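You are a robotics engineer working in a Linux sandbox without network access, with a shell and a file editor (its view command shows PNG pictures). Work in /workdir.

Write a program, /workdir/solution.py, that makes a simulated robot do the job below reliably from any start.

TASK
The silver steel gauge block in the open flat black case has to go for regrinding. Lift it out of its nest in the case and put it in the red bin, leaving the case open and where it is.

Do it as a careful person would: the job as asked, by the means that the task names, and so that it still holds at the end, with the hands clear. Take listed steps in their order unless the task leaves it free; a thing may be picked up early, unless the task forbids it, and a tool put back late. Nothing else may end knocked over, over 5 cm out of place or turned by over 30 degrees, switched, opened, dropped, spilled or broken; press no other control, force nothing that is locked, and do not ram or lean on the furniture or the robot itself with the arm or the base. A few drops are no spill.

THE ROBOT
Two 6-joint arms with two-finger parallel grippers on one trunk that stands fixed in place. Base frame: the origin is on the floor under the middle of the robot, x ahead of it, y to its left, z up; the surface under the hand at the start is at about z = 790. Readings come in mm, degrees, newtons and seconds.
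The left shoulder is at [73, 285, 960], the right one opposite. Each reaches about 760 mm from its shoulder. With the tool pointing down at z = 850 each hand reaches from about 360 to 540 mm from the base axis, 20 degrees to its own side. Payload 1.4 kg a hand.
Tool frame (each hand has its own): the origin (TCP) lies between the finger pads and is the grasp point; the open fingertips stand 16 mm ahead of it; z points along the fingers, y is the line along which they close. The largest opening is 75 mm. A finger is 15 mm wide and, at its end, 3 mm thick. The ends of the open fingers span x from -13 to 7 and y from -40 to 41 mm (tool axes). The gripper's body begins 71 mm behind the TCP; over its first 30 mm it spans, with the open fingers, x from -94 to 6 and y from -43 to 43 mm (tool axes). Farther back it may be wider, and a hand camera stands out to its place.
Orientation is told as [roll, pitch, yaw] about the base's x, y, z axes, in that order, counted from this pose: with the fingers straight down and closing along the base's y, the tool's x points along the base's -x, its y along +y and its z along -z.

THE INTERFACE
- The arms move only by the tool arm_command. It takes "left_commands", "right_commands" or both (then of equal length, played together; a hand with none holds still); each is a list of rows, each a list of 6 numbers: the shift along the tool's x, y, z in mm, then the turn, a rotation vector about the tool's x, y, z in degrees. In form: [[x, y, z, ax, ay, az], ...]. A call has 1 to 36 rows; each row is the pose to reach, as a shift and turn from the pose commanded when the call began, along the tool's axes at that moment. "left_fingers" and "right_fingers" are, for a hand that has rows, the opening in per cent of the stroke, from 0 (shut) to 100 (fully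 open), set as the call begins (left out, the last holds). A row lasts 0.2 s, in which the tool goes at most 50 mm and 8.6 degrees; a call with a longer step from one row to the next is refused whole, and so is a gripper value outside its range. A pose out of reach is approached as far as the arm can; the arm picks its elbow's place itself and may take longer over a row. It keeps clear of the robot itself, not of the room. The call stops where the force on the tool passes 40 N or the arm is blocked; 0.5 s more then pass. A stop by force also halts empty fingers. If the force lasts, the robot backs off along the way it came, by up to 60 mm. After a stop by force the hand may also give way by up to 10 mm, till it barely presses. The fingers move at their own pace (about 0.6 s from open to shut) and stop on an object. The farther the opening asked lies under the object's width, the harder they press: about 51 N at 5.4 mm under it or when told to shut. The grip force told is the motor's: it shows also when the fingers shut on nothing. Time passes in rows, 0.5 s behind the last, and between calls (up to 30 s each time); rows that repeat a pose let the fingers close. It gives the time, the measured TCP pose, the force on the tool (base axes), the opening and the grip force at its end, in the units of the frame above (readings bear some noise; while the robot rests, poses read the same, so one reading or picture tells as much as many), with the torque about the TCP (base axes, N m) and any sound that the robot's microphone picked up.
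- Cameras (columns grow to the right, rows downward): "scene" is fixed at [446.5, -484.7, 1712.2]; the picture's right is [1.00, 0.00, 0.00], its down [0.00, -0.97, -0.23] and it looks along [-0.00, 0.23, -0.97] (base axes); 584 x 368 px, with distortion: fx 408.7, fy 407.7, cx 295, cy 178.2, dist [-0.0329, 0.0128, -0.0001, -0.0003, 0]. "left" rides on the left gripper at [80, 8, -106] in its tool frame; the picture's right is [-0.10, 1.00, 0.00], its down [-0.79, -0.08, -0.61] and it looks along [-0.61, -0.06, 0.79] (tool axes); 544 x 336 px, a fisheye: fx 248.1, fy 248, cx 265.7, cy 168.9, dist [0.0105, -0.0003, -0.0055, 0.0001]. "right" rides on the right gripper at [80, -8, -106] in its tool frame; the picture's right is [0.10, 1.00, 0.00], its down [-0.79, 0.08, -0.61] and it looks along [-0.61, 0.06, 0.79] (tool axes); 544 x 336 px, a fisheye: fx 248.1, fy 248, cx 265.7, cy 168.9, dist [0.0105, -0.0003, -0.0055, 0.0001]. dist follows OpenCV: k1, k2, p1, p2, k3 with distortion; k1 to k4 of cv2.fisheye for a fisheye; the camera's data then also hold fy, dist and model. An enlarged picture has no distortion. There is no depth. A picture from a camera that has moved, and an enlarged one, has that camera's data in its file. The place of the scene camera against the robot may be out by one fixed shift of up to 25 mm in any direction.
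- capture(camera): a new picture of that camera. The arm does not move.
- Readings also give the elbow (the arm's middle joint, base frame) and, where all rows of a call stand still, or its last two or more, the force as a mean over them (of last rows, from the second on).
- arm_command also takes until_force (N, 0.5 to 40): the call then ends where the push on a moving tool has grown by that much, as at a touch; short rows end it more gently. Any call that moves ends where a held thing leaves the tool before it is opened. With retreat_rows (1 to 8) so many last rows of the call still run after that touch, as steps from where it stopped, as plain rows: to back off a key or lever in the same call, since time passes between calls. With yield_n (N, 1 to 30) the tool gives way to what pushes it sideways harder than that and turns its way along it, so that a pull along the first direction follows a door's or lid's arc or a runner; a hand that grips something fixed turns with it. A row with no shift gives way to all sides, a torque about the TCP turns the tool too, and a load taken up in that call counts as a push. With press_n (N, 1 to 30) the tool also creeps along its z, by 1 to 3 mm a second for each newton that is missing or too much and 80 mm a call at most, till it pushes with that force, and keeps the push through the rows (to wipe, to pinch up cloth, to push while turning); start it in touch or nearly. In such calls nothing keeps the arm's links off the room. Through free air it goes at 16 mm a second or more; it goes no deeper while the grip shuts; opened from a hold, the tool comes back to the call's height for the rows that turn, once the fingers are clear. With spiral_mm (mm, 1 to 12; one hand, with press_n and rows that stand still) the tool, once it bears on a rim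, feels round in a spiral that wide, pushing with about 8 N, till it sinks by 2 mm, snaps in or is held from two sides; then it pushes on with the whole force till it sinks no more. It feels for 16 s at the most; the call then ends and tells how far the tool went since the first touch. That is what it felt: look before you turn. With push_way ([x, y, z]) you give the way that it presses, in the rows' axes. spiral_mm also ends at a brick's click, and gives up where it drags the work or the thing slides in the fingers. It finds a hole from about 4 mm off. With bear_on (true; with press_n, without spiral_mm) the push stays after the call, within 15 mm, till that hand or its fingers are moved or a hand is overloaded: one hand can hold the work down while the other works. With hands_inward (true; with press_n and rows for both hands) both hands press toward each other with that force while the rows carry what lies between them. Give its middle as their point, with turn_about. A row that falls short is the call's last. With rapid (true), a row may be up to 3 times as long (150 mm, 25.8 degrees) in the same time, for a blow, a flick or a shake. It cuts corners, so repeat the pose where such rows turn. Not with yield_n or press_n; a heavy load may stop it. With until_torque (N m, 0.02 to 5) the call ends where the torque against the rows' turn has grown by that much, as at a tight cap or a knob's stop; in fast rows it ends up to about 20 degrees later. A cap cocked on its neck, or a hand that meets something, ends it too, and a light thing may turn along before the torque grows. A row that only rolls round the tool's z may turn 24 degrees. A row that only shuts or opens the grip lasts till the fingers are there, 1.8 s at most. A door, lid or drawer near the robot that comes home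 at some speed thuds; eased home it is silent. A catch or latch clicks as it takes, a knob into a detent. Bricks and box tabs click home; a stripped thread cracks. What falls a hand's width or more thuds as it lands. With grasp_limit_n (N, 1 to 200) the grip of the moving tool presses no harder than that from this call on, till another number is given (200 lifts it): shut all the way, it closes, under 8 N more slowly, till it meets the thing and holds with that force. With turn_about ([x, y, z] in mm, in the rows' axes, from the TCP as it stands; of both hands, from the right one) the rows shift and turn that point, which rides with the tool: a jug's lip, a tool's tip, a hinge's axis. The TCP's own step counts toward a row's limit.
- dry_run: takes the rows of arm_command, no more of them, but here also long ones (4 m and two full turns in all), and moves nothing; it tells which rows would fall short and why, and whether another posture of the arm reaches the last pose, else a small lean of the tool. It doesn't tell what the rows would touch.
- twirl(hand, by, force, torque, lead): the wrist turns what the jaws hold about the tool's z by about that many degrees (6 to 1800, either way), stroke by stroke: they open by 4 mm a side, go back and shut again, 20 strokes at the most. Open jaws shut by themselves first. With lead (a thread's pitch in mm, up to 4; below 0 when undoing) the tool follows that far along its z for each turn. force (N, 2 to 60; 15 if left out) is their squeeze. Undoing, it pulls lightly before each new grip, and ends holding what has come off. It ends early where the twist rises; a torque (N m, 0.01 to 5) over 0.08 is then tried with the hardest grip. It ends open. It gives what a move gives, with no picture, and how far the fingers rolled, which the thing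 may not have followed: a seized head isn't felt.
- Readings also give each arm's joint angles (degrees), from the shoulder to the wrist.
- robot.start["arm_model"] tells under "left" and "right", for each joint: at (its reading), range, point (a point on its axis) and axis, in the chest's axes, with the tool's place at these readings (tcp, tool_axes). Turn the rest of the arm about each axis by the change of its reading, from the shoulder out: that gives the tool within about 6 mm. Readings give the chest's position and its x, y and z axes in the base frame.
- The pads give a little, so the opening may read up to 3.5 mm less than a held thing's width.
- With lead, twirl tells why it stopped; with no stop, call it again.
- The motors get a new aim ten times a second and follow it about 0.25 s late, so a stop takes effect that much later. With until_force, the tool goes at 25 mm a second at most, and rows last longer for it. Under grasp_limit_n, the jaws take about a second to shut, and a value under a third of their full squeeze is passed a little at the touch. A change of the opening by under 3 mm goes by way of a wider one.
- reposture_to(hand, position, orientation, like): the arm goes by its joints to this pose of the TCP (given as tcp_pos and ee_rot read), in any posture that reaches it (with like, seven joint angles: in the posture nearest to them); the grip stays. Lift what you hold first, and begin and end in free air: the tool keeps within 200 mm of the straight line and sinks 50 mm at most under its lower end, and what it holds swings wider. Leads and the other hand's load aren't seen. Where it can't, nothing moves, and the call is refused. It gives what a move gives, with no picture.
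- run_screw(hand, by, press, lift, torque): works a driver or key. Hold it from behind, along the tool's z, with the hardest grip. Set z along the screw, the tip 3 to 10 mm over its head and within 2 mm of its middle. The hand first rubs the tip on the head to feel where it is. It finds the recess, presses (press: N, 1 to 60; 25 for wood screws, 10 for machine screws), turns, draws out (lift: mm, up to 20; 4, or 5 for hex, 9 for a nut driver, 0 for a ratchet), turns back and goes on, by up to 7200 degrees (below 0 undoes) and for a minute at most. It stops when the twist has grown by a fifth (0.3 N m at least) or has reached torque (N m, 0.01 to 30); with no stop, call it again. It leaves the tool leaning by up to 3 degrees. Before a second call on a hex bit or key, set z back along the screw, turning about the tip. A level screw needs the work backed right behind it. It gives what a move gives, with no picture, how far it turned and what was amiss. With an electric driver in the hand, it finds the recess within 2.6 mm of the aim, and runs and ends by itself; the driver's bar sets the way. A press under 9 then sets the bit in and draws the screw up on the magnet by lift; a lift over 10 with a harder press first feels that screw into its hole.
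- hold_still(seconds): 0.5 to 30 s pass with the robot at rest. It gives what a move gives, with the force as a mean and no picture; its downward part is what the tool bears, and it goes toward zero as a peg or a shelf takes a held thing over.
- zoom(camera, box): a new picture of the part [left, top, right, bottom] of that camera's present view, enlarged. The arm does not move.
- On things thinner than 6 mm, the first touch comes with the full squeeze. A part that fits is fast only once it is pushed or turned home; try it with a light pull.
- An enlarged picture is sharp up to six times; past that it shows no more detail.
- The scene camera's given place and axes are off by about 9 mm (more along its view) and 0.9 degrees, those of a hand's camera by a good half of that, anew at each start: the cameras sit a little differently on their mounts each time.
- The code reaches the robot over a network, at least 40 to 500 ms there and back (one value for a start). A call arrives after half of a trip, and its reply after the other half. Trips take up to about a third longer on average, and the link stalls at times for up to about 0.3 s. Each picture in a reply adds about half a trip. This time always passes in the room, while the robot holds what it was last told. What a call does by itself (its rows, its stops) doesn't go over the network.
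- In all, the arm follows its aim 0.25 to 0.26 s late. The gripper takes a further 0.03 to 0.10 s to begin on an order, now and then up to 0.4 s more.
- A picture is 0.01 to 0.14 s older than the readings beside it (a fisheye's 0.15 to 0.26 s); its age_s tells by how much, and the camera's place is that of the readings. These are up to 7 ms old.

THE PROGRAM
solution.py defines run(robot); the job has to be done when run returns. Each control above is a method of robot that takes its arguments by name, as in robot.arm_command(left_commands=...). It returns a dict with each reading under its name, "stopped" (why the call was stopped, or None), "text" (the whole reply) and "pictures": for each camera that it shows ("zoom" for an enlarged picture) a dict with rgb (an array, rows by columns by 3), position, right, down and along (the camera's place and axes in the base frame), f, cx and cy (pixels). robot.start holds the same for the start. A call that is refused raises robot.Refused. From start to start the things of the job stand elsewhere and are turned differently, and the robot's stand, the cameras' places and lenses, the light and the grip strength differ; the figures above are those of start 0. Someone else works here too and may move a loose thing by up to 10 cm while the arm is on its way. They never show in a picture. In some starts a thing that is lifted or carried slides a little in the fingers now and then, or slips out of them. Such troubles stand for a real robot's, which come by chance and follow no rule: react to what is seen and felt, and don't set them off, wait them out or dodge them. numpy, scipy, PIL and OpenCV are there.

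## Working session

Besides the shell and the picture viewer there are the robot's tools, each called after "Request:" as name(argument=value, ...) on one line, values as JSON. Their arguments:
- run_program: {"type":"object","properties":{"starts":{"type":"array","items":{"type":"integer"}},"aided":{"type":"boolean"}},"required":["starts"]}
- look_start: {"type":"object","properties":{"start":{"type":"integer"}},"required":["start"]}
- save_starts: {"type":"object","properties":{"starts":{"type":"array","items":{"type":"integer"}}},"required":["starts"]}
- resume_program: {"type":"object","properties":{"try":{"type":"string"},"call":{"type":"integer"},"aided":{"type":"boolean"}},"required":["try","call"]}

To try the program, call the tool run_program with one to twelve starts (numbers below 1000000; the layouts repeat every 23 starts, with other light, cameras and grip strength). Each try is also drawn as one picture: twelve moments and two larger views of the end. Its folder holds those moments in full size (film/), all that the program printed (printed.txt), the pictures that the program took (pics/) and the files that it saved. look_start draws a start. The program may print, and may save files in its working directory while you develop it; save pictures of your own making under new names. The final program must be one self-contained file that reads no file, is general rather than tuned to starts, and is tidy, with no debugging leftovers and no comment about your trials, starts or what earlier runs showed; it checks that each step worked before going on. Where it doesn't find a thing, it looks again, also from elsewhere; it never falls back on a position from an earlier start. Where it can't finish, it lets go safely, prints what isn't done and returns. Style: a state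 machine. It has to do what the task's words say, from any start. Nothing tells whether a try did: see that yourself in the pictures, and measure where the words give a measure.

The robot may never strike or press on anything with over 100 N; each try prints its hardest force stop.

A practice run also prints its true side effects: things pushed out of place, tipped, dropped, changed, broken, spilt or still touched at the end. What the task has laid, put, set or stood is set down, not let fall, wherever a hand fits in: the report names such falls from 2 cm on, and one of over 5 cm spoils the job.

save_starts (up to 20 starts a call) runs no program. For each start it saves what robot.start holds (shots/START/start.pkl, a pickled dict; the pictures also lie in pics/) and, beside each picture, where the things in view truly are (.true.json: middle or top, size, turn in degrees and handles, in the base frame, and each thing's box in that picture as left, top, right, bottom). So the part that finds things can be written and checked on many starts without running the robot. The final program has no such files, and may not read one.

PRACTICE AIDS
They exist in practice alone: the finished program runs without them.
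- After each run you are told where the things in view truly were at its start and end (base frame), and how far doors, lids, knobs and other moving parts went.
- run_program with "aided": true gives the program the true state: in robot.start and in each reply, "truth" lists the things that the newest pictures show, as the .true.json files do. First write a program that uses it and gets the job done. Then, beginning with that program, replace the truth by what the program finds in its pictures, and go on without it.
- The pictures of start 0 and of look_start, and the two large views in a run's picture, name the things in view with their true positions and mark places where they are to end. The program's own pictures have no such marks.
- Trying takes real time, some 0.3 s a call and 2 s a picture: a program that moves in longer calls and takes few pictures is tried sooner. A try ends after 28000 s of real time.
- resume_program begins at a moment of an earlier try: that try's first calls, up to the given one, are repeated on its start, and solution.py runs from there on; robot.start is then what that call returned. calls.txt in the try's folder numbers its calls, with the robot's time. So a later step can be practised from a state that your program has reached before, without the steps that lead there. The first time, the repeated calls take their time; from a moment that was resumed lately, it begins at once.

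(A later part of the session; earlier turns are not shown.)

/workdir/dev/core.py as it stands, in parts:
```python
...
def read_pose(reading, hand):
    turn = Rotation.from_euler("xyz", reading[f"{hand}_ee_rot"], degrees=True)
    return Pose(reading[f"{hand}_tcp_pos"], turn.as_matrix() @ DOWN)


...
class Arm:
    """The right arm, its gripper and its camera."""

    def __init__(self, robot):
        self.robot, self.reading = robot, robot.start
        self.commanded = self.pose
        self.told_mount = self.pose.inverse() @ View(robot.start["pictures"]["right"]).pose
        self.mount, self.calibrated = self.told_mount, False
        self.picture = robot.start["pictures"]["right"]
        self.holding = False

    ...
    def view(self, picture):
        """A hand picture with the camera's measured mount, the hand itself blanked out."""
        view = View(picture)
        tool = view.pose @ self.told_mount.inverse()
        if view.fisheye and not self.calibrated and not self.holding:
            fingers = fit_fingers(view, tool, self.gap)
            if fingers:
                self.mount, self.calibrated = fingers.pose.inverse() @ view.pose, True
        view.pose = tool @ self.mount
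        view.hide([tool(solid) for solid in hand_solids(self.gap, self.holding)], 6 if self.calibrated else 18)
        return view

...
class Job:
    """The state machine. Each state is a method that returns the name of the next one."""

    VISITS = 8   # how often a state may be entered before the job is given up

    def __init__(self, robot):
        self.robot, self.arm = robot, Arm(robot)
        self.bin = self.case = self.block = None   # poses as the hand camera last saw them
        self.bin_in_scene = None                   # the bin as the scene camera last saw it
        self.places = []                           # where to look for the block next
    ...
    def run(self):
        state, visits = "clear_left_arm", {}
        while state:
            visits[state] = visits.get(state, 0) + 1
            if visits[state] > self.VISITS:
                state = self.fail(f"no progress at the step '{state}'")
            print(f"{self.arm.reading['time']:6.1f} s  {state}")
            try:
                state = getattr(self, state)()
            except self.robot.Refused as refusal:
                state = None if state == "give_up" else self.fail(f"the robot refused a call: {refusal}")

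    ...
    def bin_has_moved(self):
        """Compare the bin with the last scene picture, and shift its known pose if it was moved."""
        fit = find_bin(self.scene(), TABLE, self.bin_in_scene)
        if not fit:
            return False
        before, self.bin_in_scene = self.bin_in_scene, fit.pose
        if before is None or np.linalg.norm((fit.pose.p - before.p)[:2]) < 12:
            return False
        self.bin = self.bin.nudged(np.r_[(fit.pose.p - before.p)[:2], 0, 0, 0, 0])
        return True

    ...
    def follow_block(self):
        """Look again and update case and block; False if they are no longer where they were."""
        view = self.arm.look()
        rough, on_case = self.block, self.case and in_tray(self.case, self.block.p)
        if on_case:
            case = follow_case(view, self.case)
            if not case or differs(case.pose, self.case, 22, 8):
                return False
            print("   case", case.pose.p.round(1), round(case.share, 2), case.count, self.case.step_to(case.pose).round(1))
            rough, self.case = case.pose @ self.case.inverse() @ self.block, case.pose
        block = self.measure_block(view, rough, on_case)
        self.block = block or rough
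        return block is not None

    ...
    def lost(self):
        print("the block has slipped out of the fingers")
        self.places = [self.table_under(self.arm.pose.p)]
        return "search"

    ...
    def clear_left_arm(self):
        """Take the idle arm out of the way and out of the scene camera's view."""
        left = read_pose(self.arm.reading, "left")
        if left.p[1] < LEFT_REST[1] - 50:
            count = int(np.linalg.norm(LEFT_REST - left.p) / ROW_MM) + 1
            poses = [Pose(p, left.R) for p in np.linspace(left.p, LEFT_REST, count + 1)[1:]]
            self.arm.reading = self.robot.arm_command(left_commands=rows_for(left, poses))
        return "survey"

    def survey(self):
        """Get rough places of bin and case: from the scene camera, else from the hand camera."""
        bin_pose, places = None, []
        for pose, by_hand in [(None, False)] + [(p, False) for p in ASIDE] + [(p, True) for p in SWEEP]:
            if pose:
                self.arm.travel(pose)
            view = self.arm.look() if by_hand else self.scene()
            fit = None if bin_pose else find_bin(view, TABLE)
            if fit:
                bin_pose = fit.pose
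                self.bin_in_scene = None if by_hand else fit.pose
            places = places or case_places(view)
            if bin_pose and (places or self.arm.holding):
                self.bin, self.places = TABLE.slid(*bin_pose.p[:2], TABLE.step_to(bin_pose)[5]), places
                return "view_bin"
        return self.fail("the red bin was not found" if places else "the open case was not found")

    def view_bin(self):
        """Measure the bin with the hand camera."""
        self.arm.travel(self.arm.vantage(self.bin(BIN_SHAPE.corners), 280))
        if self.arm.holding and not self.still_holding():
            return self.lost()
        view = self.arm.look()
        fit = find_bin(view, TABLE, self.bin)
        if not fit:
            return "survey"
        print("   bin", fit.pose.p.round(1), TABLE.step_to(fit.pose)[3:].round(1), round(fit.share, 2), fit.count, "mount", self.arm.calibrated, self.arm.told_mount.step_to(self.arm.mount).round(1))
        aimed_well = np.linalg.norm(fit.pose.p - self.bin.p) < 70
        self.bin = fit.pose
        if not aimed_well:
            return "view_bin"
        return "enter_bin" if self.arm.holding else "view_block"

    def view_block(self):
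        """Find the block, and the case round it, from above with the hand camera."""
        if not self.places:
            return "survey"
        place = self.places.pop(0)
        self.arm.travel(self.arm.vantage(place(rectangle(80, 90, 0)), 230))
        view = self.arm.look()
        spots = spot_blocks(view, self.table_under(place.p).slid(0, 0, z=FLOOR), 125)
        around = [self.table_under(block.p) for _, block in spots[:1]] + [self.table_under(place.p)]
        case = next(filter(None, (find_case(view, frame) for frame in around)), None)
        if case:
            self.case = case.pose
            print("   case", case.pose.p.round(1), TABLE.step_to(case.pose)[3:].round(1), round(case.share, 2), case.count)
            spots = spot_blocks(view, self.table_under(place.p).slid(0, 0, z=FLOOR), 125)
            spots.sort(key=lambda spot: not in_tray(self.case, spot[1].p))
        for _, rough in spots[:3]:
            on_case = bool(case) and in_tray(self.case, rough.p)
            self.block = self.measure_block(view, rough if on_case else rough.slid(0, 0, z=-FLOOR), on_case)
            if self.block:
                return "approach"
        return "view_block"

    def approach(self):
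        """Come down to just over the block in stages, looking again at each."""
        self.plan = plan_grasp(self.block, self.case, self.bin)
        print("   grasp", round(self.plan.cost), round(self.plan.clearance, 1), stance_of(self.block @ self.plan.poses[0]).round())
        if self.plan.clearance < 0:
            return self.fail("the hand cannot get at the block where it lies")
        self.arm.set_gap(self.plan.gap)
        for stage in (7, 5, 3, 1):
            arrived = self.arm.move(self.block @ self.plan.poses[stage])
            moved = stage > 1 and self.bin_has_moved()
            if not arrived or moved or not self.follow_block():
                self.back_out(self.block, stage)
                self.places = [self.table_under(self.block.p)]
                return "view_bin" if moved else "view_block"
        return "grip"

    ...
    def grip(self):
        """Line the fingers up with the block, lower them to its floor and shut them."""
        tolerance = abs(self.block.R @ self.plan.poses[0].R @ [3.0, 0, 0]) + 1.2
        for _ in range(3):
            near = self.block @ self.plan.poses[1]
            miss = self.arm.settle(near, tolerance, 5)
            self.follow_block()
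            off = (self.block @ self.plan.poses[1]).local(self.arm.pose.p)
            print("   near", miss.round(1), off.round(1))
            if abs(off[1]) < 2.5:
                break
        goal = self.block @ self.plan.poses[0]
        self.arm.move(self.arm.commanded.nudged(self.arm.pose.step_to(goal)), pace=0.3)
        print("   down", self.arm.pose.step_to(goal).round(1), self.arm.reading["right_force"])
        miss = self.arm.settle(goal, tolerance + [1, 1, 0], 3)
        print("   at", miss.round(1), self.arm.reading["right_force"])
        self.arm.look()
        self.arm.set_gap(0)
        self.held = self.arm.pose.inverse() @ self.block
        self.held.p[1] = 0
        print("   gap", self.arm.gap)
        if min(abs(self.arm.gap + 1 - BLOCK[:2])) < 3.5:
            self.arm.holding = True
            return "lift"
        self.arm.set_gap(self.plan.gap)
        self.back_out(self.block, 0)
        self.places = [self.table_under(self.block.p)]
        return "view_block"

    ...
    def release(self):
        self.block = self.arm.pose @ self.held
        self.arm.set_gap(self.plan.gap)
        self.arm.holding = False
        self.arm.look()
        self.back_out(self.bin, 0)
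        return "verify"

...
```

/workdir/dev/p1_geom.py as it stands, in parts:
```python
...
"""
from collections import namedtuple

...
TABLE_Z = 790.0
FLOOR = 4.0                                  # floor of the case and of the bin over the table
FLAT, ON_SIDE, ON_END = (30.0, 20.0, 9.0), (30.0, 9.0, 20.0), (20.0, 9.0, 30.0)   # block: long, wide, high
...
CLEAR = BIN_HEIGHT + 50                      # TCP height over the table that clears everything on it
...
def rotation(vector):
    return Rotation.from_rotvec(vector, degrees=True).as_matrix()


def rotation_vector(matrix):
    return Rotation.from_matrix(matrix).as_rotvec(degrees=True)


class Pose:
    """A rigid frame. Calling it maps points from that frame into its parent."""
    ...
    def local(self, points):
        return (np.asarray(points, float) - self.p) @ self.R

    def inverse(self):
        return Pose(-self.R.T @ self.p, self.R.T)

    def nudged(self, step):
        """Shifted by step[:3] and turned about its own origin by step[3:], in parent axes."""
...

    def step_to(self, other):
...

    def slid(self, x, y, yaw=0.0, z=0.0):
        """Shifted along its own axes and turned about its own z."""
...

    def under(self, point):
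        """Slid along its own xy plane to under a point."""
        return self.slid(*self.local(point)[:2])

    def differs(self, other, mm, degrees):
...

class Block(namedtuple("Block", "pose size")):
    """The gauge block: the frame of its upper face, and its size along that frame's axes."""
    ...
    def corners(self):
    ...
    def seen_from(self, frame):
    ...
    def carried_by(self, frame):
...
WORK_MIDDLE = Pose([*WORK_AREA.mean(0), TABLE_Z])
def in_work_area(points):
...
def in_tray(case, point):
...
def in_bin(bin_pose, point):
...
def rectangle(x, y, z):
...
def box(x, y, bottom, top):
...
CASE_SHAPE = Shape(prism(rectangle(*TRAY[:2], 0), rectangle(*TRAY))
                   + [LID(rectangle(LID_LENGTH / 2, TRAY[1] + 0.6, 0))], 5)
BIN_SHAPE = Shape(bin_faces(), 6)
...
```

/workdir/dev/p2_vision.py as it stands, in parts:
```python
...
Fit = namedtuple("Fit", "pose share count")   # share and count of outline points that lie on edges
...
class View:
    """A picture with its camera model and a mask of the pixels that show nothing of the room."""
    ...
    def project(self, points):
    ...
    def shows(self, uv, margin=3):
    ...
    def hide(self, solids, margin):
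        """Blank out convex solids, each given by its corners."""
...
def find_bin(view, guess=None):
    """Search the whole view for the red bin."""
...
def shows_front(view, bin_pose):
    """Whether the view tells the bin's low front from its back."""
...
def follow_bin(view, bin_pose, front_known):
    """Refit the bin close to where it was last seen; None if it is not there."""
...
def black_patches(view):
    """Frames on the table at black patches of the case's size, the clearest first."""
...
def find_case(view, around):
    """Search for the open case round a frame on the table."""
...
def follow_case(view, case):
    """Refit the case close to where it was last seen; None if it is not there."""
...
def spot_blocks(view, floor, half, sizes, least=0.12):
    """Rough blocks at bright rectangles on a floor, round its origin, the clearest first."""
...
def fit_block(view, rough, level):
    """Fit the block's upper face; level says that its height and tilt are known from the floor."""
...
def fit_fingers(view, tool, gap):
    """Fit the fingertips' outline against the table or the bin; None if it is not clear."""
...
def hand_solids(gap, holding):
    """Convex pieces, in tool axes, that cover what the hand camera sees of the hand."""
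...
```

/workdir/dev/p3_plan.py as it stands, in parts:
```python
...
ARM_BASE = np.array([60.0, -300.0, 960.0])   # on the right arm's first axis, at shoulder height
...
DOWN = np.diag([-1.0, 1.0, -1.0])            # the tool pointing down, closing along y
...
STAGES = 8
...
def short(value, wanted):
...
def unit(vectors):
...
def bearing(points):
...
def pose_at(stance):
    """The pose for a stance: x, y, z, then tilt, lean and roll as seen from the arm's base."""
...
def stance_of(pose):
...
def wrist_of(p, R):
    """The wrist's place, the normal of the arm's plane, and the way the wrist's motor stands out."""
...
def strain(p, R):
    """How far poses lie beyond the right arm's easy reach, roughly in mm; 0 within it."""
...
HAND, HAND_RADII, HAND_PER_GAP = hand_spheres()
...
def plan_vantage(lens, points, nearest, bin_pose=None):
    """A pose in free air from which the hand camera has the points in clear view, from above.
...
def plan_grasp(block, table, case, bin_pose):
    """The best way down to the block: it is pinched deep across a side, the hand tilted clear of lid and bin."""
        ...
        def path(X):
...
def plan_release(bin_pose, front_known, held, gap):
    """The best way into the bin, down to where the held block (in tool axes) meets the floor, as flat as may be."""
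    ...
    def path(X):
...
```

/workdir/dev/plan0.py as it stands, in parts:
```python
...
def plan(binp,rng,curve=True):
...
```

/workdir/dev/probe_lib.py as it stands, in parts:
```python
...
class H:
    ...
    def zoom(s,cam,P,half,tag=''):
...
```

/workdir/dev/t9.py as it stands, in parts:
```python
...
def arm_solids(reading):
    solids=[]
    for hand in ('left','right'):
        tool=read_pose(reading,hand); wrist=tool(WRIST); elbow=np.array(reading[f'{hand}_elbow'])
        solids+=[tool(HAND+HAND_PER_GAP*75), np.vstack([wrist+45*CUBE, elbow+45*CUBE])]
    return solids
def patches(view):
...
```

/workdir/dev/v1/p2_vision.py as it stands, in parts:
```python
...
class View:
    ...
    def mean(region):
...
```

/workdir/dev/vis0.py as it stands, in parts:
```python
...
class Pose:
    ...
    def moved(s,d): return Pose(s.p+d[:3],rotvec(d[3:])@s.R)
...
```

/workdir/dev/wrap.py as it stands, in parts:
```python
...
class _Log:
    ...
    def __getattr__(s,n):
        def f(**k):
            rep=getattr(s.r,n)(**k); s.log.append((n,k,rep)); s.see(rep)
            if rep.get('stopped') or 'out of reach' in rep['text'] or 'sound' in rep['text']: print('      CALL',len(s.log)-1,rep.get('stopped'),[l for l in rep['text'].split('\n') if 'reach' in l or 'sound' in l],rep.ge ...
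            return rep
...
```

```bash
cd /workdir && cp dev/p4_job.py dev/v1/p4_job_draft.py && cat > dev/p4_job.py <<'E'


# ---------------------------------------------------------------- the robot

STROKE = 75.0
ROW_MM, ROW_DEGREES, MAX_ROWS = 26.0, 4.8, 36
RISING_LAG = (6.0, 15.0, 1.8)                # how far a rising hand trails its command: out, up, tilt
TOUCH_FORCE, MOST_OVERTRAVEL = 12.0, 18.0
PAD_GIVE = 1.2                               # the opening reads this much under a held width
LEFT_REST = np.array([290.0, 270.0, 1000.0])
REST = pose_at([290, -330, 1000, 5, 0, 0])
ASIDE = [pose_at([230, -440, 1010, 0, 0, 0]), pose_at([250, -170, 1010, 0, 0, 0])]
OVER_TABLE = [pose_at([x, y, 1020, 20, 0, 0]) for x, y in ((470, -330), (450, -120), (420, -510), (390, 20))]


def read_pose(reading, hand):
    turn = Rotation.from_euler("xyz", reading[f"{hand}_ee_rot"], degrees=True)
    return Pose(reading[f"{hand}_tcp_pos"], turn.as_matrix() @ DOWN)


def rows_for(start, poses):
    steps = (start.inverse() @ pose for pose in poses)
    return [np.r_[step.p, rotation_vector(step.R)].round(3).tolist() for step in steps]


def ahead_of_lag(pose):
    """What to command for a rising hand to get to a pose, as far as the reach allows."""
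    out, up, tilt = RISING_LAG
    lag = np.r_[out * unit((pose.p - ARM_BASE)[:2]), up, tilt, 0, 0]
    aims = (pose_at(stance_of(pose) + share * lag) for share in (1, 0.7, 0.4))
    return next((aim for aim in aims if strain(aim.p, aim.R) < 10), pose)


def arm_solids(reading):
    """Convex pieces that cover both hands and forearms."""
    solids, joint = [], box(45, 45, -45, 45)
    for hand in ("left", "right"):
        tool = read_pose(reading, hand)
        wrist, _, ahead = wrist_of(tool.p, tool.R)
        solids += [tool(HAND + HAND_PER_GAP * STROKE)]
        solids += [np.vstack([wrist + joint, end + joint]) for end in (reading[f"{hand}_elbow"], wrist + 50 * ahead)]
    return solids


class Arm:
    """The right arm, its gripper and its camera."""

    def __init__(self, robot):
        self.robot, self.reading = robot, robot.start
        self.commanded, self.holding = self.pose, False
        self.told_mount = self.pose.inverse() @ View(robot.start["pictures"]["right"]).pose
        self.mount = Fit(self.told_mount, 0.0, 0)

    @property
    def pose(self):
        return read_pose(self.reading, "right")

    @property
    def gap(self):
        return self.reading["right_finger_gap"]

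    def play(self, poses, **options):
        """Send one call; False if it was stopped or fell well short."""
        self.reading = self.robot.arm_command(right_commands=rows_for(self.commanded, poses), **options)
        short_of_it = "out of reach" in self.reading["text"] and self.pose.differs(poses[-1], 22, 6)
        whole = not self.reading["stopped"] and not short_of_it
        self.commanded = poses[-1] if whole else self.pose
        self.holding = self.holding and self.gap > min(FLAT) / 2
        return whole

    def move(self, *waypoints, pace=1.0, **options):
        """Go smoothly through the waypoints; False if the arm did not get there."""
        stances = np.array([stance_of(pose) for pose in (self.commanded, *waypoints)])
        legs = np.diff(stances, axis=0)
        turns = abs(np.diff(bearing(stances))) + np.linalg.norm(legs[:, 3:], axis=1)
        rows = np.maximum(np.linalg.norm(legs[:, :3], axis=1) / ROW_MM, turns / ROW_DEGREES) / pace
        marks = np.r_[0, np.cumsum(rows + 1e-6)]
        t = np.r_[np.linspace(0, 1, int(marks[-1]) + 3)[1:], 1]
        poses = [pose_at([np.interp(at, marks, column) for column in stances.T])
                 for at in marks[-1] * t * t * (3 - 2 * t)]
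        return all(self.play(poses[i:i + MAX_ROWS], **options) for i in range(0, len(poses), MAX_ROWS))

    def rise(self, *waypoints, **options):
        """Take up the joints' friction, then go up through the waypoints."""
        return self.move(*[ahead_of_lag(pose) for pose in (self.pose, *waypoints)], **options)

    def travel(self, goal):
        """Get clear of everything on the table if need be, then go to a pose in free air."""
        here = stance_of(self.pose)
        if here[2] < TABLE_Z + CLEAR - 20:
            lifts = [pose_at(np.r_[here[:2] - back * (here[:2] - ARM_BASE[:2]), TABLE_Z + CLEAR, here[3] + tilt, here[4:]])
                     for back, tilt in ((0, 0), (0.02, 5), (0.05, 10), (0.1, 15))]
            if not self.rise(min(lifts, key=lambda pose: strain(pose.p, pose.R))):
                return False
        return self.move(ahead_of_lag(goal))

    def line_up(self, goal):
        """Shift sideways till the reading is at a goal along the line on which the fingers close."""
        for _ in range(5):
            miss = goal.local(self.pose.p)[1]
            if abs(miss) < 0.8 or not self.play([self.commanded.nudged(np.r_[-miss * goal.R[:2, 1], 0, 0, 0, 0])] * 2):
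                break

    def lower(self, goal):
        """Sink gently to a goal or onto what is in the way; returns how far above the goal the hand stays."""
        lead, touches = self.commanded.p - self.pose.p, 0
        for _ in range(5):
            miss = self.pose.step_to(goal)
            aim = self.commanded.nudged(miss)
            if miss[2] > -1.2 or touches == 2 or np.linalg.norm(aim.p - goal.p - lead) > MOST_OVERTRAVEL:
                break
            touches += not self.move(aim, pace=0.3, until_force=TOUCH_FORCE)
        return self.pose.p[2] - goal.p[2]

    def set_gap(self, gap):
        self.holding = False
        self.play([self.commanded] * 4, right_fingers=float(np.clip(100 * gap / STROKE, 0, 100)))

    def calibrate(self):
        """Measure the camera's mount on the fingertips, keeping the clearest fit."""
        view = View(self.robot.capture(camera="right")["pictures"]["right"])
        fingers = fit_fingers(view, view.pose @ self.told_mount.inverse(), self.gap)
        print("      fingers", fingers and (round(fingers.share, 2), fingers.count, self.told_mount.step_to(fingers.pose.inverse() @ view.pose).round(1)))  # DEV
        if fingers and fingers.share > self.mount.share:
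            self.mount = fingers._replace(pose=fingers.pose.inverse() @ view.pose)

    def view(self, picture):
        """A hand picture with the camera's measured mount, the hand itself blanked out."""
        view = View(picture)
        tool = view.pose @ self.told_mount.inverse()
        view.pose = tool @ self.mount.pose
        view.hide([tool(solid) for solid in hand_solids(self.gap, self.holding)], 6 if self.mount.share else 18)
        return view

    def look(self):
        return self.view(self.robot.capture(camera="right")["pictures"]["right"])

    def look_closely(self, view, point, radius):
        """An enlargement of the part of the present view round a point; None if it is out of sight."""
        middle = view.project(point)
        if not view.shows(middle[None], 0)[0]:
            return None
        half = max(40.0, radius * view.focal[0] / np.linalg.norm(point - view.pose.p))
        part = np.clip(np.r_[middle - half, middle + half], 0, [view.width, view.height] * 2)
        return self.view(self.robot.zoom(camera="right", box=[int(edge) for edge in part])["pictures"]["zoom"])

    def look_at(self, points, nearest, bin_pose=None):
        """Go to where the hand camera has the points in clear view, and look."""
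        lens = View(self.robot.start["pictures"]["right"])
        lens.pose = self.mount.pose
        lens.hide(hand_solids(self.gap, self.holding), 6)
        self.travel(plan_vantage(lens, points, nearest, bin_pose))
        return self.look()


# ---------------------------------------------------------------- the job

class Job:
    """The state machine. Each state is a method that returns the name of the next one."""

    MOST_VISITS = {"survey": 14, "view_block": 40, "search": 4}
    VIEWPOINTS = [(None, "scene")] + [(pose, "scene") for pose in ASIDE] + [(pose, "hand") for pose in OVER_TABLE]

    def __init__(self, robot):
        self.robot, self.arm = robot, Arm(robot)
        self.visits = Counter()
        self.table = WORK_MIDDLE                   # these four as the hand camera last saw them
        self.bin = self.case = self.block = None
        self.bin_in_scene = None                   # the bin as the scene camera last saw it
        self.front_known = False                   # whether the bin's low front has been told from its back
        self.nested = False                        # whether the block lies level on the floor of the case
        self.sizes = (FLAT,)                       # the ways in which the block may be lying
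        self.patches, self.places = [], []         # where to look next for the case, and for the block
        self.grasp = self.release = self.held = None
        self.problems = []

    def run(self):
        state = "clear_left_arm"
        while state:
            self.visits[state] += 1
            if self.visits[state] > self.MOST_VISITS.get(state, 10):
                state = self.fail(f"no progress at the step '{state}'")
            print(f"{self.arm.reading['time']:6.1f} s  {state}")
            try:
                state = getattr(self, state)()
            except self.robot.Refused as refusal:
                self.problems.append(f"the robot refused a call at the step '{state}': {refusal}")
                state = {"put_back": "rest", "rest": "report"}.get(state, "put_back")

    def fail(self, problem):
        self.problems.append(problem)
        return "put_back"

    # ------------------------------------------------------------ seeing

    def scene(self):
        view = View(self.robot.capture(camera="scene")["pictures"]["scene"])
        view.hide(arm_solids(self.arm.reading), 6)
        return view

    def bin_has_moved(self):
        """Compare the bin with the last scene picture, and shift its known pose if it was moved."""
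        before = self.bin_in_scene
        now = find_bin(self.scene(), before)
        self.bin_in_scene = now or before
        print("      scene bin", now and before and before.step_to(now).round(1))  # DEV
        if not now or not before or np.linalg.norm((now.p - before.p)[:2]) < 15:
            return False
        self.bin = self.bin.nudged(np.r_[(now.p - before.p)[:2], 0, 0, 0, 0])
        return True

    def measure_block(self, view, rough, nested, least):
        """Fit the block in an enlarged picture; True if at least that share of its outline is seen."""
        close = self.arm.look_closely(view, rough.pose.p, 32)
        fit = close and fit_block(close, rough, nested)
        print("      block", rough.size, nested, fit and (fit.pose.p.round(1), round(fit.share, 2), fit.count, rough.pose.step_to(fit.pose).round(1)))  # DEV
        if not fit or fit.share < least or fit.count < 25 or fit.pose.differs(rough.pose, 30, 35):
            return False
        self.block, self.nested = Block(fit.pose, rough.size), nested
        return True

    def sight_block(self, place):
        """Look at a place from above, and measure the block if it is seen round there."""
        inside = self.bin if in_bin(self.bin, place.p) else None
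        view = self.arm.look_at(place(rectangle(25, 25, 0) if inside else rectangle(70, 80, 0)), 230, inside)
        bin_pose, case = follow_bin(view, self.bin, self.front_known), None
        if np.linalg.norm(place.p - self.case.p) < 150:
            case = follow_case(view, self.case) or find_case(view, self.case)
        self.bin, self.case, self.table = bin_pose or self.bin, case or self.case, case or bin_pose or self.table
        print("      sight", place.p.round(), "bin", bin_pose and bin_pose.p.round(1), "case", case and case.p.round(1))  # DEV
        spots = spot_blocks(view, self.table.under(place.p).slid(0, 0, z=FLOOR), 125, self.sizes)
        for rough in sorted(spots[:4], key=lambda spot: not in_tray(self.case, spot.pose.p)):
            if case and in_tray(case, rough.pose.p) and self.measure_block(view, rough, True, 0.85):
                return True
            if self.measure_block(view, rough, False, 0.85):
                return True
        return False

    def follow_block(self):
        """Look again and update case and block; False if they are no longer where they were."""
        view, rough = self.arm.look(), self.block
        if in_tray(self.case, rough.pose.p):
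            case = follow_case(view, self.case)
            print("      case", case and self.case.step_to(case).round(1))  # DEV
            if not case:
                return False
            rough, self.case, self.table = rough.seen_from(self.case).carried_by(case), case, case
        return self.measure_block(view, rough, self.nested, 0.6)

    # ------------------------------------------------------------ moving

    def back_out(self, frame, plan, stage):
        """Leave along a planned way in, from a stage of it."""
        return self.arm.rise(*[frame @ pose for pose in plan.poses[min(stage + 1, STAGES - 1):]])

    def look_again(self, stage):
        """Give up the grasp at a stage of it, and look for the block anew."""
        self.back_out(self.block.pose, self.grasp, stage)
        self.places = [self.table.under(self.block.pose.p), self.case]
        return "view_block"

    def slipped(self):
        """The block has left the fingers: it may lie any way up, most likely under the hand."""
        print("the block has slipped out of the fingers")
        self.block, self.sizes = self.held.carried_by(self.arm.pose), (FLAT, ON_SIDE, ON_END)
        self.places = [self.table.under(self.block.pose.p), self.case, self.bin.slid(0, 50), self.bin.slid(0, -50)]
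        return "view_block"

    # ------------------------------------------------------------ states

    def clear_left_arm(self):
        """Take the idle arm out of the way and out of the scene camera's view."""
        left = read_pose(self.arm.reading, "left")
        if left.p[1] < LEFT_REST[1] - 50:
            count = int(np.linalg.norm(LEFT_REST - left.p) / ROW_MM) + 1
            poses = [Pose(p, left.R) for p in np.linspace(left.p, LEFT_REST, count + 1)[1:]]
            self.arm.reading = self.robot.arm_command(left_commands=rows_for(left, poses))
            if self.arm.reading["stopped"]:
                return self.fail("the left arm could not be moved aside")
        return "survey"

    def survey(self):
        """Get rough places of bin and case, from one more viewpoint each time."""
        pose, camera = self.VIEWPOINTS[(self.visits["survey"] - 1) % len(self.VIEWPOINTS)]
        if pose:
            self.arm.travel(pose)
        view = self.scene() if camera == "scene" else self.arm.look()
        if not self.bin:
            found = find_bin(view)
            self.bin = found and WORK_MIDDLE.under(found.p).slid(0, 0, WORK_MIDDLE.step_to(found)[5])
            self.bin_in_scene = found if camera == "scene" else None
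        self.patches = self.patches or black_patches(view)[:3]
        print("      survey", self.bin and self.bin.p.round(), [p.p.round() for p in self.patches])  # DEV
        if not self.bin or not (self.case or self.patches):
            return "survey"
        return "view_bin" if self.arm.mount.share else "calibrate"

    def calibrate(self):
        """Measure where the hand camera sits, from the fingertips seen against the table."""
        self.arm.set_gap(STROKE)
        for pose in OVER_TABLE:
            self.arm.travel(pose)
            self.arm.calibrate()
            if self.arm.mount.share > 0.95:
                break
        return "view_bin" if self.arm.mount.share else self.fail("the hand camera does not show the fingertips")

    def view_bin(self):
        """Measure the bin with the hand camera."""
        loaded = self.arm.holding
        view = self.arm.look_at(self.bin(BIN_SHAPE.corners), 280)
        if loaded and not self.arm.holding:
            return self.slipped()
        aimed_at, self.bin = self.bin, find_bin(view, self.bin)
        if not self.bin:
            return "survey"
        self.table, self.front_known = self.bin, shows_front(view, self.bin)
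        print("      bin", self.bin.p.round(1), WORK_MIDDLE.step_to(self.bin)[3:].round(1), self.front_known)  # DEV
        if np.linalg.norm(self.bin.p - aimed_at.p) > 70:
            return "view_bin"
        return "enter_bin" if loaded else "view_block" if self.case else "view_case"

    def view_case(self):
        """Find the open case with the hand camera, at the next black patch."""
        if not self.patches:
            return "survey"
        patch = self.patches.pop(0)
        self.case = find_case(self.arm.look_at(patch(rectangle(110, 100, 0)), 260), patch)
        print("      case", self.case and (self.case.p.round(1), WORK_MIDDLE.step_to(self.case)[3:].round(1)))  # DEV
        if not self.case:
            return "view_case"
        self.table, self.places = self.case, [self.case]
        return "view_block"

    def view_block(self):
        """Look for the block at the next likely place."""
        if not self.places:
            return "search"
        if not self.sight_block(self.places.pop(0)):
            return "view_block"
        return "check_case" if in_bin(self.bin, self.block.pose.p) else "approach"

    def search(self):
        """List more places: what the scene camera shows, and a ring round where the block should be."""
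        self.arm.travel(ASIDE[self.visits["search"] % len(ASIDE)])
        spots = spot_blocks(self.scene(), WORK_MIDDLE, 420, self.sizes)
        last = self.table.under((self.block.pose if self.block else self.case).p)
        ring = [last.slid(0, 0, yaw).slid(70 + 50 * self.visits["search"], 0) for yaw in range(0, 360, 60)]
        places = [self.table.under(spot.pose.p) for spot in spots[:3]] + [self.case] + ring
        self.places = [place for place in places if in_work_area(place.p)]
        return "view_block"

    def approach(self):
        """Come down to just over the block in stages, looking again at each."""
        self.grasp = plan_grasp(self.block, self.table, self.case, self.bin)
        print("      grasp", round(self.grasp.cost), round(self.grasp.clearance, 1), round(self.grasp.gap), stance_of(self.block.pose @ self.grasp.poses[0]).round())  # DEV
        if self.grasp.clearance < 0:
            return self.fail("the hand cannot get at the block where it lies")
        self.arm.set_gap(self.grasp.gap)
        for stage in (7, 5, 3, 1):
            goal = self.block.pose @ self.grasp.poses[stage]
            arrived = self.arm.travel(goal) if stage == 7 else self.arm.move(goal)
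            if stage in (5, 3) and self.bin_has_moved():
                self.look_again(stage)
                return "view_bin"
            if not arrived or not self.follow_block():
                return self.look_again(stage)
        return "grip"

    def grip(self):
        """Line the fingers up with the block, lower them to its floor and shut them."""
        for _ in range(4):
            near = self.block.pose @ self.grasp.poses[1]
            print("      near", near.local(self.arm.pose.p).round(1))  # DEV
            if abs(near.local(self.arm.pose.p)[1]) < 1.5:
                break
            self.arm.line_up(near)
            if not self.follow_block():
                return self.look_again(1)
        goal = self.block.pose @ self.grasp.poses[0]
        if self.arm.lower(goal.nudged(np.r_[0, 0, -1, 0, 0, 0])) > 5.5:
            return self.look_again(0)
        print("      at", self.arm.pose.step_to(goal).round(1), self.arm.reading["right_force"])  # DEV
        self.arm.look()  # DEV
        self.arm.set_gap(0)
        self.held = self.block.seen_from(self.arm.pose)
        self.held.pose.p[1] -= self.held.corners[:, 1].mean()
        width = self.held.size[np.argmax(abs(self.held.pose.R[1]))]
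        print("      gap", self.arm.gap, width)  # DEV
        if abs(self.arm.gap + PAD_GIVE - width) > 3:
            self.arm.set_gap(self.grasp.gap)
            return self.look_again(0)
        self.arm.holding = True
        return "lift"

    def lift(self):
        """Lift the block straight out of its place, then up to where it clears everything."""
        risen = self.arm.rise(self.block.pose @ self.grasp.poses[1], pace=0.5)
        print("      risen", (self.block.pose @ self.grasp.poses[1]).step_to(self.arm.pose).round(1))  # DEV
        risen = risen and self.back_out(self.block.pose, self.grasp, 1)
        if not self.arm.holding:
            return self.slipped()
        return "enter_bin" if risen else self.fail("the block could not be lifted")

    def enter_bin(self):
        """Carry the block over the bin and down into it in stages, checking the bin's place at each."""
        self.release = plan_release(self.bin, self.front_known, self.held, self.arm.gap)
        print("      release", round(self.release.cost), round(self.release.clearance, 1), stance_of(self.bin @ self.release.poses[0]).round())  # DEV
        if self.release.clearance < 4:
            return self.fail("the hand cannot reach the floor of the bin where it stands")
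        for stage in (7, 5, 3, 1):
            goal = self.bin @ self.release.poses[stage]
            arrived = self.arm.travel(goal) if stage == 7 else self.arm.move(goal)
            if not self.arm.holding:
                next_state = self.slipped()
                if stage < 7:
                    self.back_out(self.bin, self.release, stage)
                return next_state
            bin_pose = follow_bin(self.arm.look(), self.bin, self.front_known)
            print("      bin", bin_pose and self.bin.step_to(bin_pose).round(1), "off", goal.step_to(self.arm.pose).round(1))  # DEV
            if not arrived or (not bin_pose and stage >= 5):
                if stage < 7:
                    self.back_out(self.bin, self.release, stage)
                return "view_bin" if self.arm.holding else self.slipped()
            self.bin = self.table = bin_pose or self.bin
        return "set_down"

    def set_down(self):
        """Lower the block onto the floor of the bin, let go and leave."""
        goal = self.bin @ self.release.poses[0]
        above = self.arm.lower(goal.nudged(np.r_[0, 0, -2, 0, 0, 0]))
        print("      at", self.arm.pose.step_to(goal).round(1), self.arm.reading["right_force"])  # DEV
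        self.arm.look()  # DEV
        if self.arm.holding and above > 12:
            self.back_out(self.bin, self.release, 0)
            return "view_bin" if self.arm.holding else self.slipped()
        self.block = self.held.carried_by(self.arm.pose)
        self.arm.set_gap(self.release.gap)
        self.back_out(self.bin, self.release, 0)
        return "verify"

    def verify(self):
        """See the block lie in the bin."""
        self.arm.set_gap(STROKE)
        self.sizes = (FLAT, ON_SIDE, ON_END)
        for place in (self.bin.under(self.block.pose.p), self.bin.slid(0, 50), self.bin.slid(0, -50)):
            if self.sight_block(place) and in_bin(self.bin, self.block.pose.p):
                return "check_case"
        self.problems.append("the block was let go on the floor of the bin, but is not seen there")
        return "check_case"

    def check_case(self):
        """See that the case is still open and in its place."""
        view = self.arm.look_at(self.case(CASE_SHAPE.corners), 250)
        case = follow_case(view, self.case) or find_case(view, self.case)
        print("      case", case and self.case.step_to(case).round(1))  # DEV
        if not case or case.differs(self.case, 50, 30):
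            self.problems.append("the case is not seen open in its place")
        return "rest"

    def put_back(self):
        """The job cannot be finished: a block in the hand is set down where it was taken."""
        if self.arm.holding:
            if self.arm.travel(self.block.pose @ self.grasp.poses[-1]):
                self.arm.move(*[self.block.pose @ pose for pose in self.grasp.poses[-2:0:-1]], until_force=TOUCH_FORCE)
                self.arm.lower(self.block.pose @ self.grasp.poses[0])
                self.arm.set_gap(self.grasp.gap)
                self.back_out(self.block.pose, self.grasp, 0)
        return "rest"

    def rest(self):
        """Take the hand clear of the table."""
        self.arm.travel(REST)
        self.scene()  # DEV
        return "report"

    def report(self):
        for problem in self.problems:
            print(f"not done: {problem}")
        if not self.problems:
            print("done: the gauge block lies in the red bin, and the case is open in its place")


def run(robot):
    Job(robot).run()
E
sed -i 's/^from collections import namedtuple/from collections import Counter, namedtuple/' dev/p1_geom.py
cat > dev/build.sh <<'E'
#!/bin/bash
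# build.sh log -> dev build with prints and logging; build.sh -> final build (lines marked DEV removed)
cd /workdir; cat dev/p1_geom.py dev/p2_vision.py dev/p3_plan.py dev/p4_job.py > dev/core.py
if [ "$1" = log ]; then cat dev/core.py dev/wrap.py $2 > solution.py; else grep -v '# DEV$' dev/core.py > solution.py; fi
python3 -c "import ast;ast.parse(open('solution.py').read())" && wc -l solution.py
E
dev/build.sh log
cat > dev/t11.py <<'E'
# survey on saved starts
import sys,pickle,json,time; sys.path.insert(0,'dev')
from core import *
np.set_printoptions(suppress=True,precision=0,linewidth=200)
for i in range(int(sys.argv[1]),int(sys.argv[2])):
    s=pickle.load(open(f'shots/{i}/start.pkl','rb')); T={t['name']:t for t in json.load(open(f'shots/{i}/pics/000_scene.true.json'))['things'] if 'centre' in t}
    T0={t['name']:t for t in json.load(open(f'shots/{i%23}/pics/000_scene.true.json'))['things'] if 'centre' in t}; T={**T0,**T}
    c=np.array(T['gauge block']['centre'])+[0,38,0]; B=Pose(T['rework bin']['centre'][:2]+[790],rotation([0,0,T['rework bin']['yaw']]))
    t=time.time(); v=View(s['pictures']['scene']); v.hide(arm_solids(s),6); b=find_bin(v); P=black_patches(v)
    print(i,b and B.step_to(b),[(p.p-c)[:2] for p in P[:3]],'%.1fs'%(time.time()-t))
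E
python3 dev/t11.py 0 46
```

```text
1226 solution.py
0 [-14. -32.  22.  -0.  -0.  -0.] [array([ 45., -15.])] 0.1s
1 [-19. -11.  20.   0.   0.  -1.] [array([ 45., -10.])] 0.1s
2 [-21.  32.   6.  -1.   0.   0.] [array([35., 35.])] 0.1s
3 [20.  2. 13.  0.  0.  0.] [array([95., -5.]), array([-240.,  130.])] 0.1s
4 [15.  1. -7.  1. -0.  0.] [array([65., 10.])] 0.1s
5 [ 1. 19. -2.  1.  0. -1.] [array([55., 20.]), array([-265., -445.])] 0.1s
6 [-13.  31.  -7.   0.   0.  -1.] [array([45., 35.]), array([-265.,  205.])] 0.1s
7 [-11.  19.  -0.   0.   0.   1.] [array([45., 15.])] 0.1s
8 [ 7. 23. 13. -0.  0. -1.] [array([65., 30.]), array([-215., -365.])] 0.1s
9 [ 30. -18.   9.  -0.  -0.  -0.] [array([ 85., -10.])] 0.1s
10 [-8.  8.  6.  0. -0.  1.] [array([40., 10.])] 0.1s
11 [-23.  18.  23.   1.  -0.  -1.] [array([45., 10.])] 0.1s
12 [ 20. -25.  17.  -0.   0.   0.] [array([ 75., -10.])] 0.1s
13 [11.  9. 12. -0.  0.  0.] [array([65.,  5.])] 0.1s
14 [-4. -3. -2.  0. -0. -1.] [array([55., 10.])] 0.1s
15 [  9. -11.  30.   1.   0.   0.] [array([ 60., -10.]), array([-265.,   10.])] 0.1s
16 [19. -5. 20.  0.  0. -2.] [array([ 80., -15.]), array([-240., -495.]), array([-235.,  155.])] 0.1s
17 [ 1.  6.  7. -0.  0. -0.] [array([50., 20.])] 0.1s
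18 [-14.  -9.  -4.   0.  -0.   0.] [array([ 40., -15.])] 0.1s
19 [ 8. 11. 15. -0.  0.  0.] [array([60., 15.])] 0.1s
20 [-2. 14. -8. -0.  0. -1.] [array([50., 20.])] 0.1s
21 [-7. -6. 18. -0.  0.  1.] [array([ 60., -15.]), array([-215., -485.])] 0.1s
22 [-33.   2.  24.   0.   1.  -1.] [array([20., 10.])] 0.1s
23 None [array([ 50., -35.])] 0.1s
24 [-10.  -4.  10.   0.   1.   1.] [array([50., -5.])] 0.1s
25 [25.  7. 22.  0. -1.  0.] [array([90.,  0.])] 0.1s
26 [ -1. -14.  18.  -0.   0.   0.] [array([55.,  5.]), array([-265., -310.]), array([-265.,  105.])] 0.1s
27 [-23. -39.  15.  -0.   0.  -1.] [array([ 50., -55.])] 0.1s
28 [-19.  -7.  16.  -0.   1.  -1.] [array([45., -5.])] 0.1s
29 [14. -0.  3. -0.  0. -0.] [array([70.,  5.]), array([-265., -515.])] 0.1s
30 [ 0. 24. 16. -0.  0.  1.] [array([50., 40.]), array([-265.,   90.])] 0.1s
31 [  0. -15.  -9.  -0.   0.   1.] [array([ 35., -10.])] 0.1s
32 [-12.  18.  -3.  -0.  -1.   1.] [array([35., 30.])] 0.1s
33 [-14. -26.  -0.   0.   0. 179.] [array([ 50., -25.])] 0.1s
34 [-13.   6.   8.   0.   0.  -1.] [array([40., 10.])] 0.1s
35 [ 14. -23.  18.   0.   1.   0.] [array([ 60., -20.])] 0.1s
36 [ 17. -39.  15.   0.   0.   0.] [array([ 85., -40.])] 0.1s
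37 [ 2. -2. 12.  0. -0. -0.] [array([50., 10.])] 0.1s
38 [ -8. -15.   8.  -0.   0.   0.] [array([ 50., -10.])] 0.1s
39 [25. -2. -1. -0. -0. -1.] [array([75., 10.]), array([-265., -505.])] 0.1s
40 [14. -5. 17.  0. -0.  1.] [array([60.,  0.]), array([-215., -490.])] 0.1s
41 [17. -6. 16. -0. -0.  1.] [array([75., 10.]), array([-265.,  140.])] 0.1s
42 [ -6. -14.  17.  -0.   0.  -0.] [array([45.,  0.]), array([-265.,   85.])] 0.1s
43 [13. 15. 12. -0.  0. -1.] [array([65., 30.]), array([-215., -290.]), array([-215.,   80.])] 0.1s
44 [-0.  9.  3.  0.  0.  1.] [array([45., 15.])] 0.1s
45 [ 6. 19. -4.  0.  0. -1.] [array([75., 15.])] 0.1s
```

```bash
cd /workdir && wc -l dev/p?_*.py
```

```text
  177 dev/p1_geom.py
  288 dev/p2_vision.py
  253 dev/p3_plan.py
  485 dev/p4_job.py
 1203 total
```

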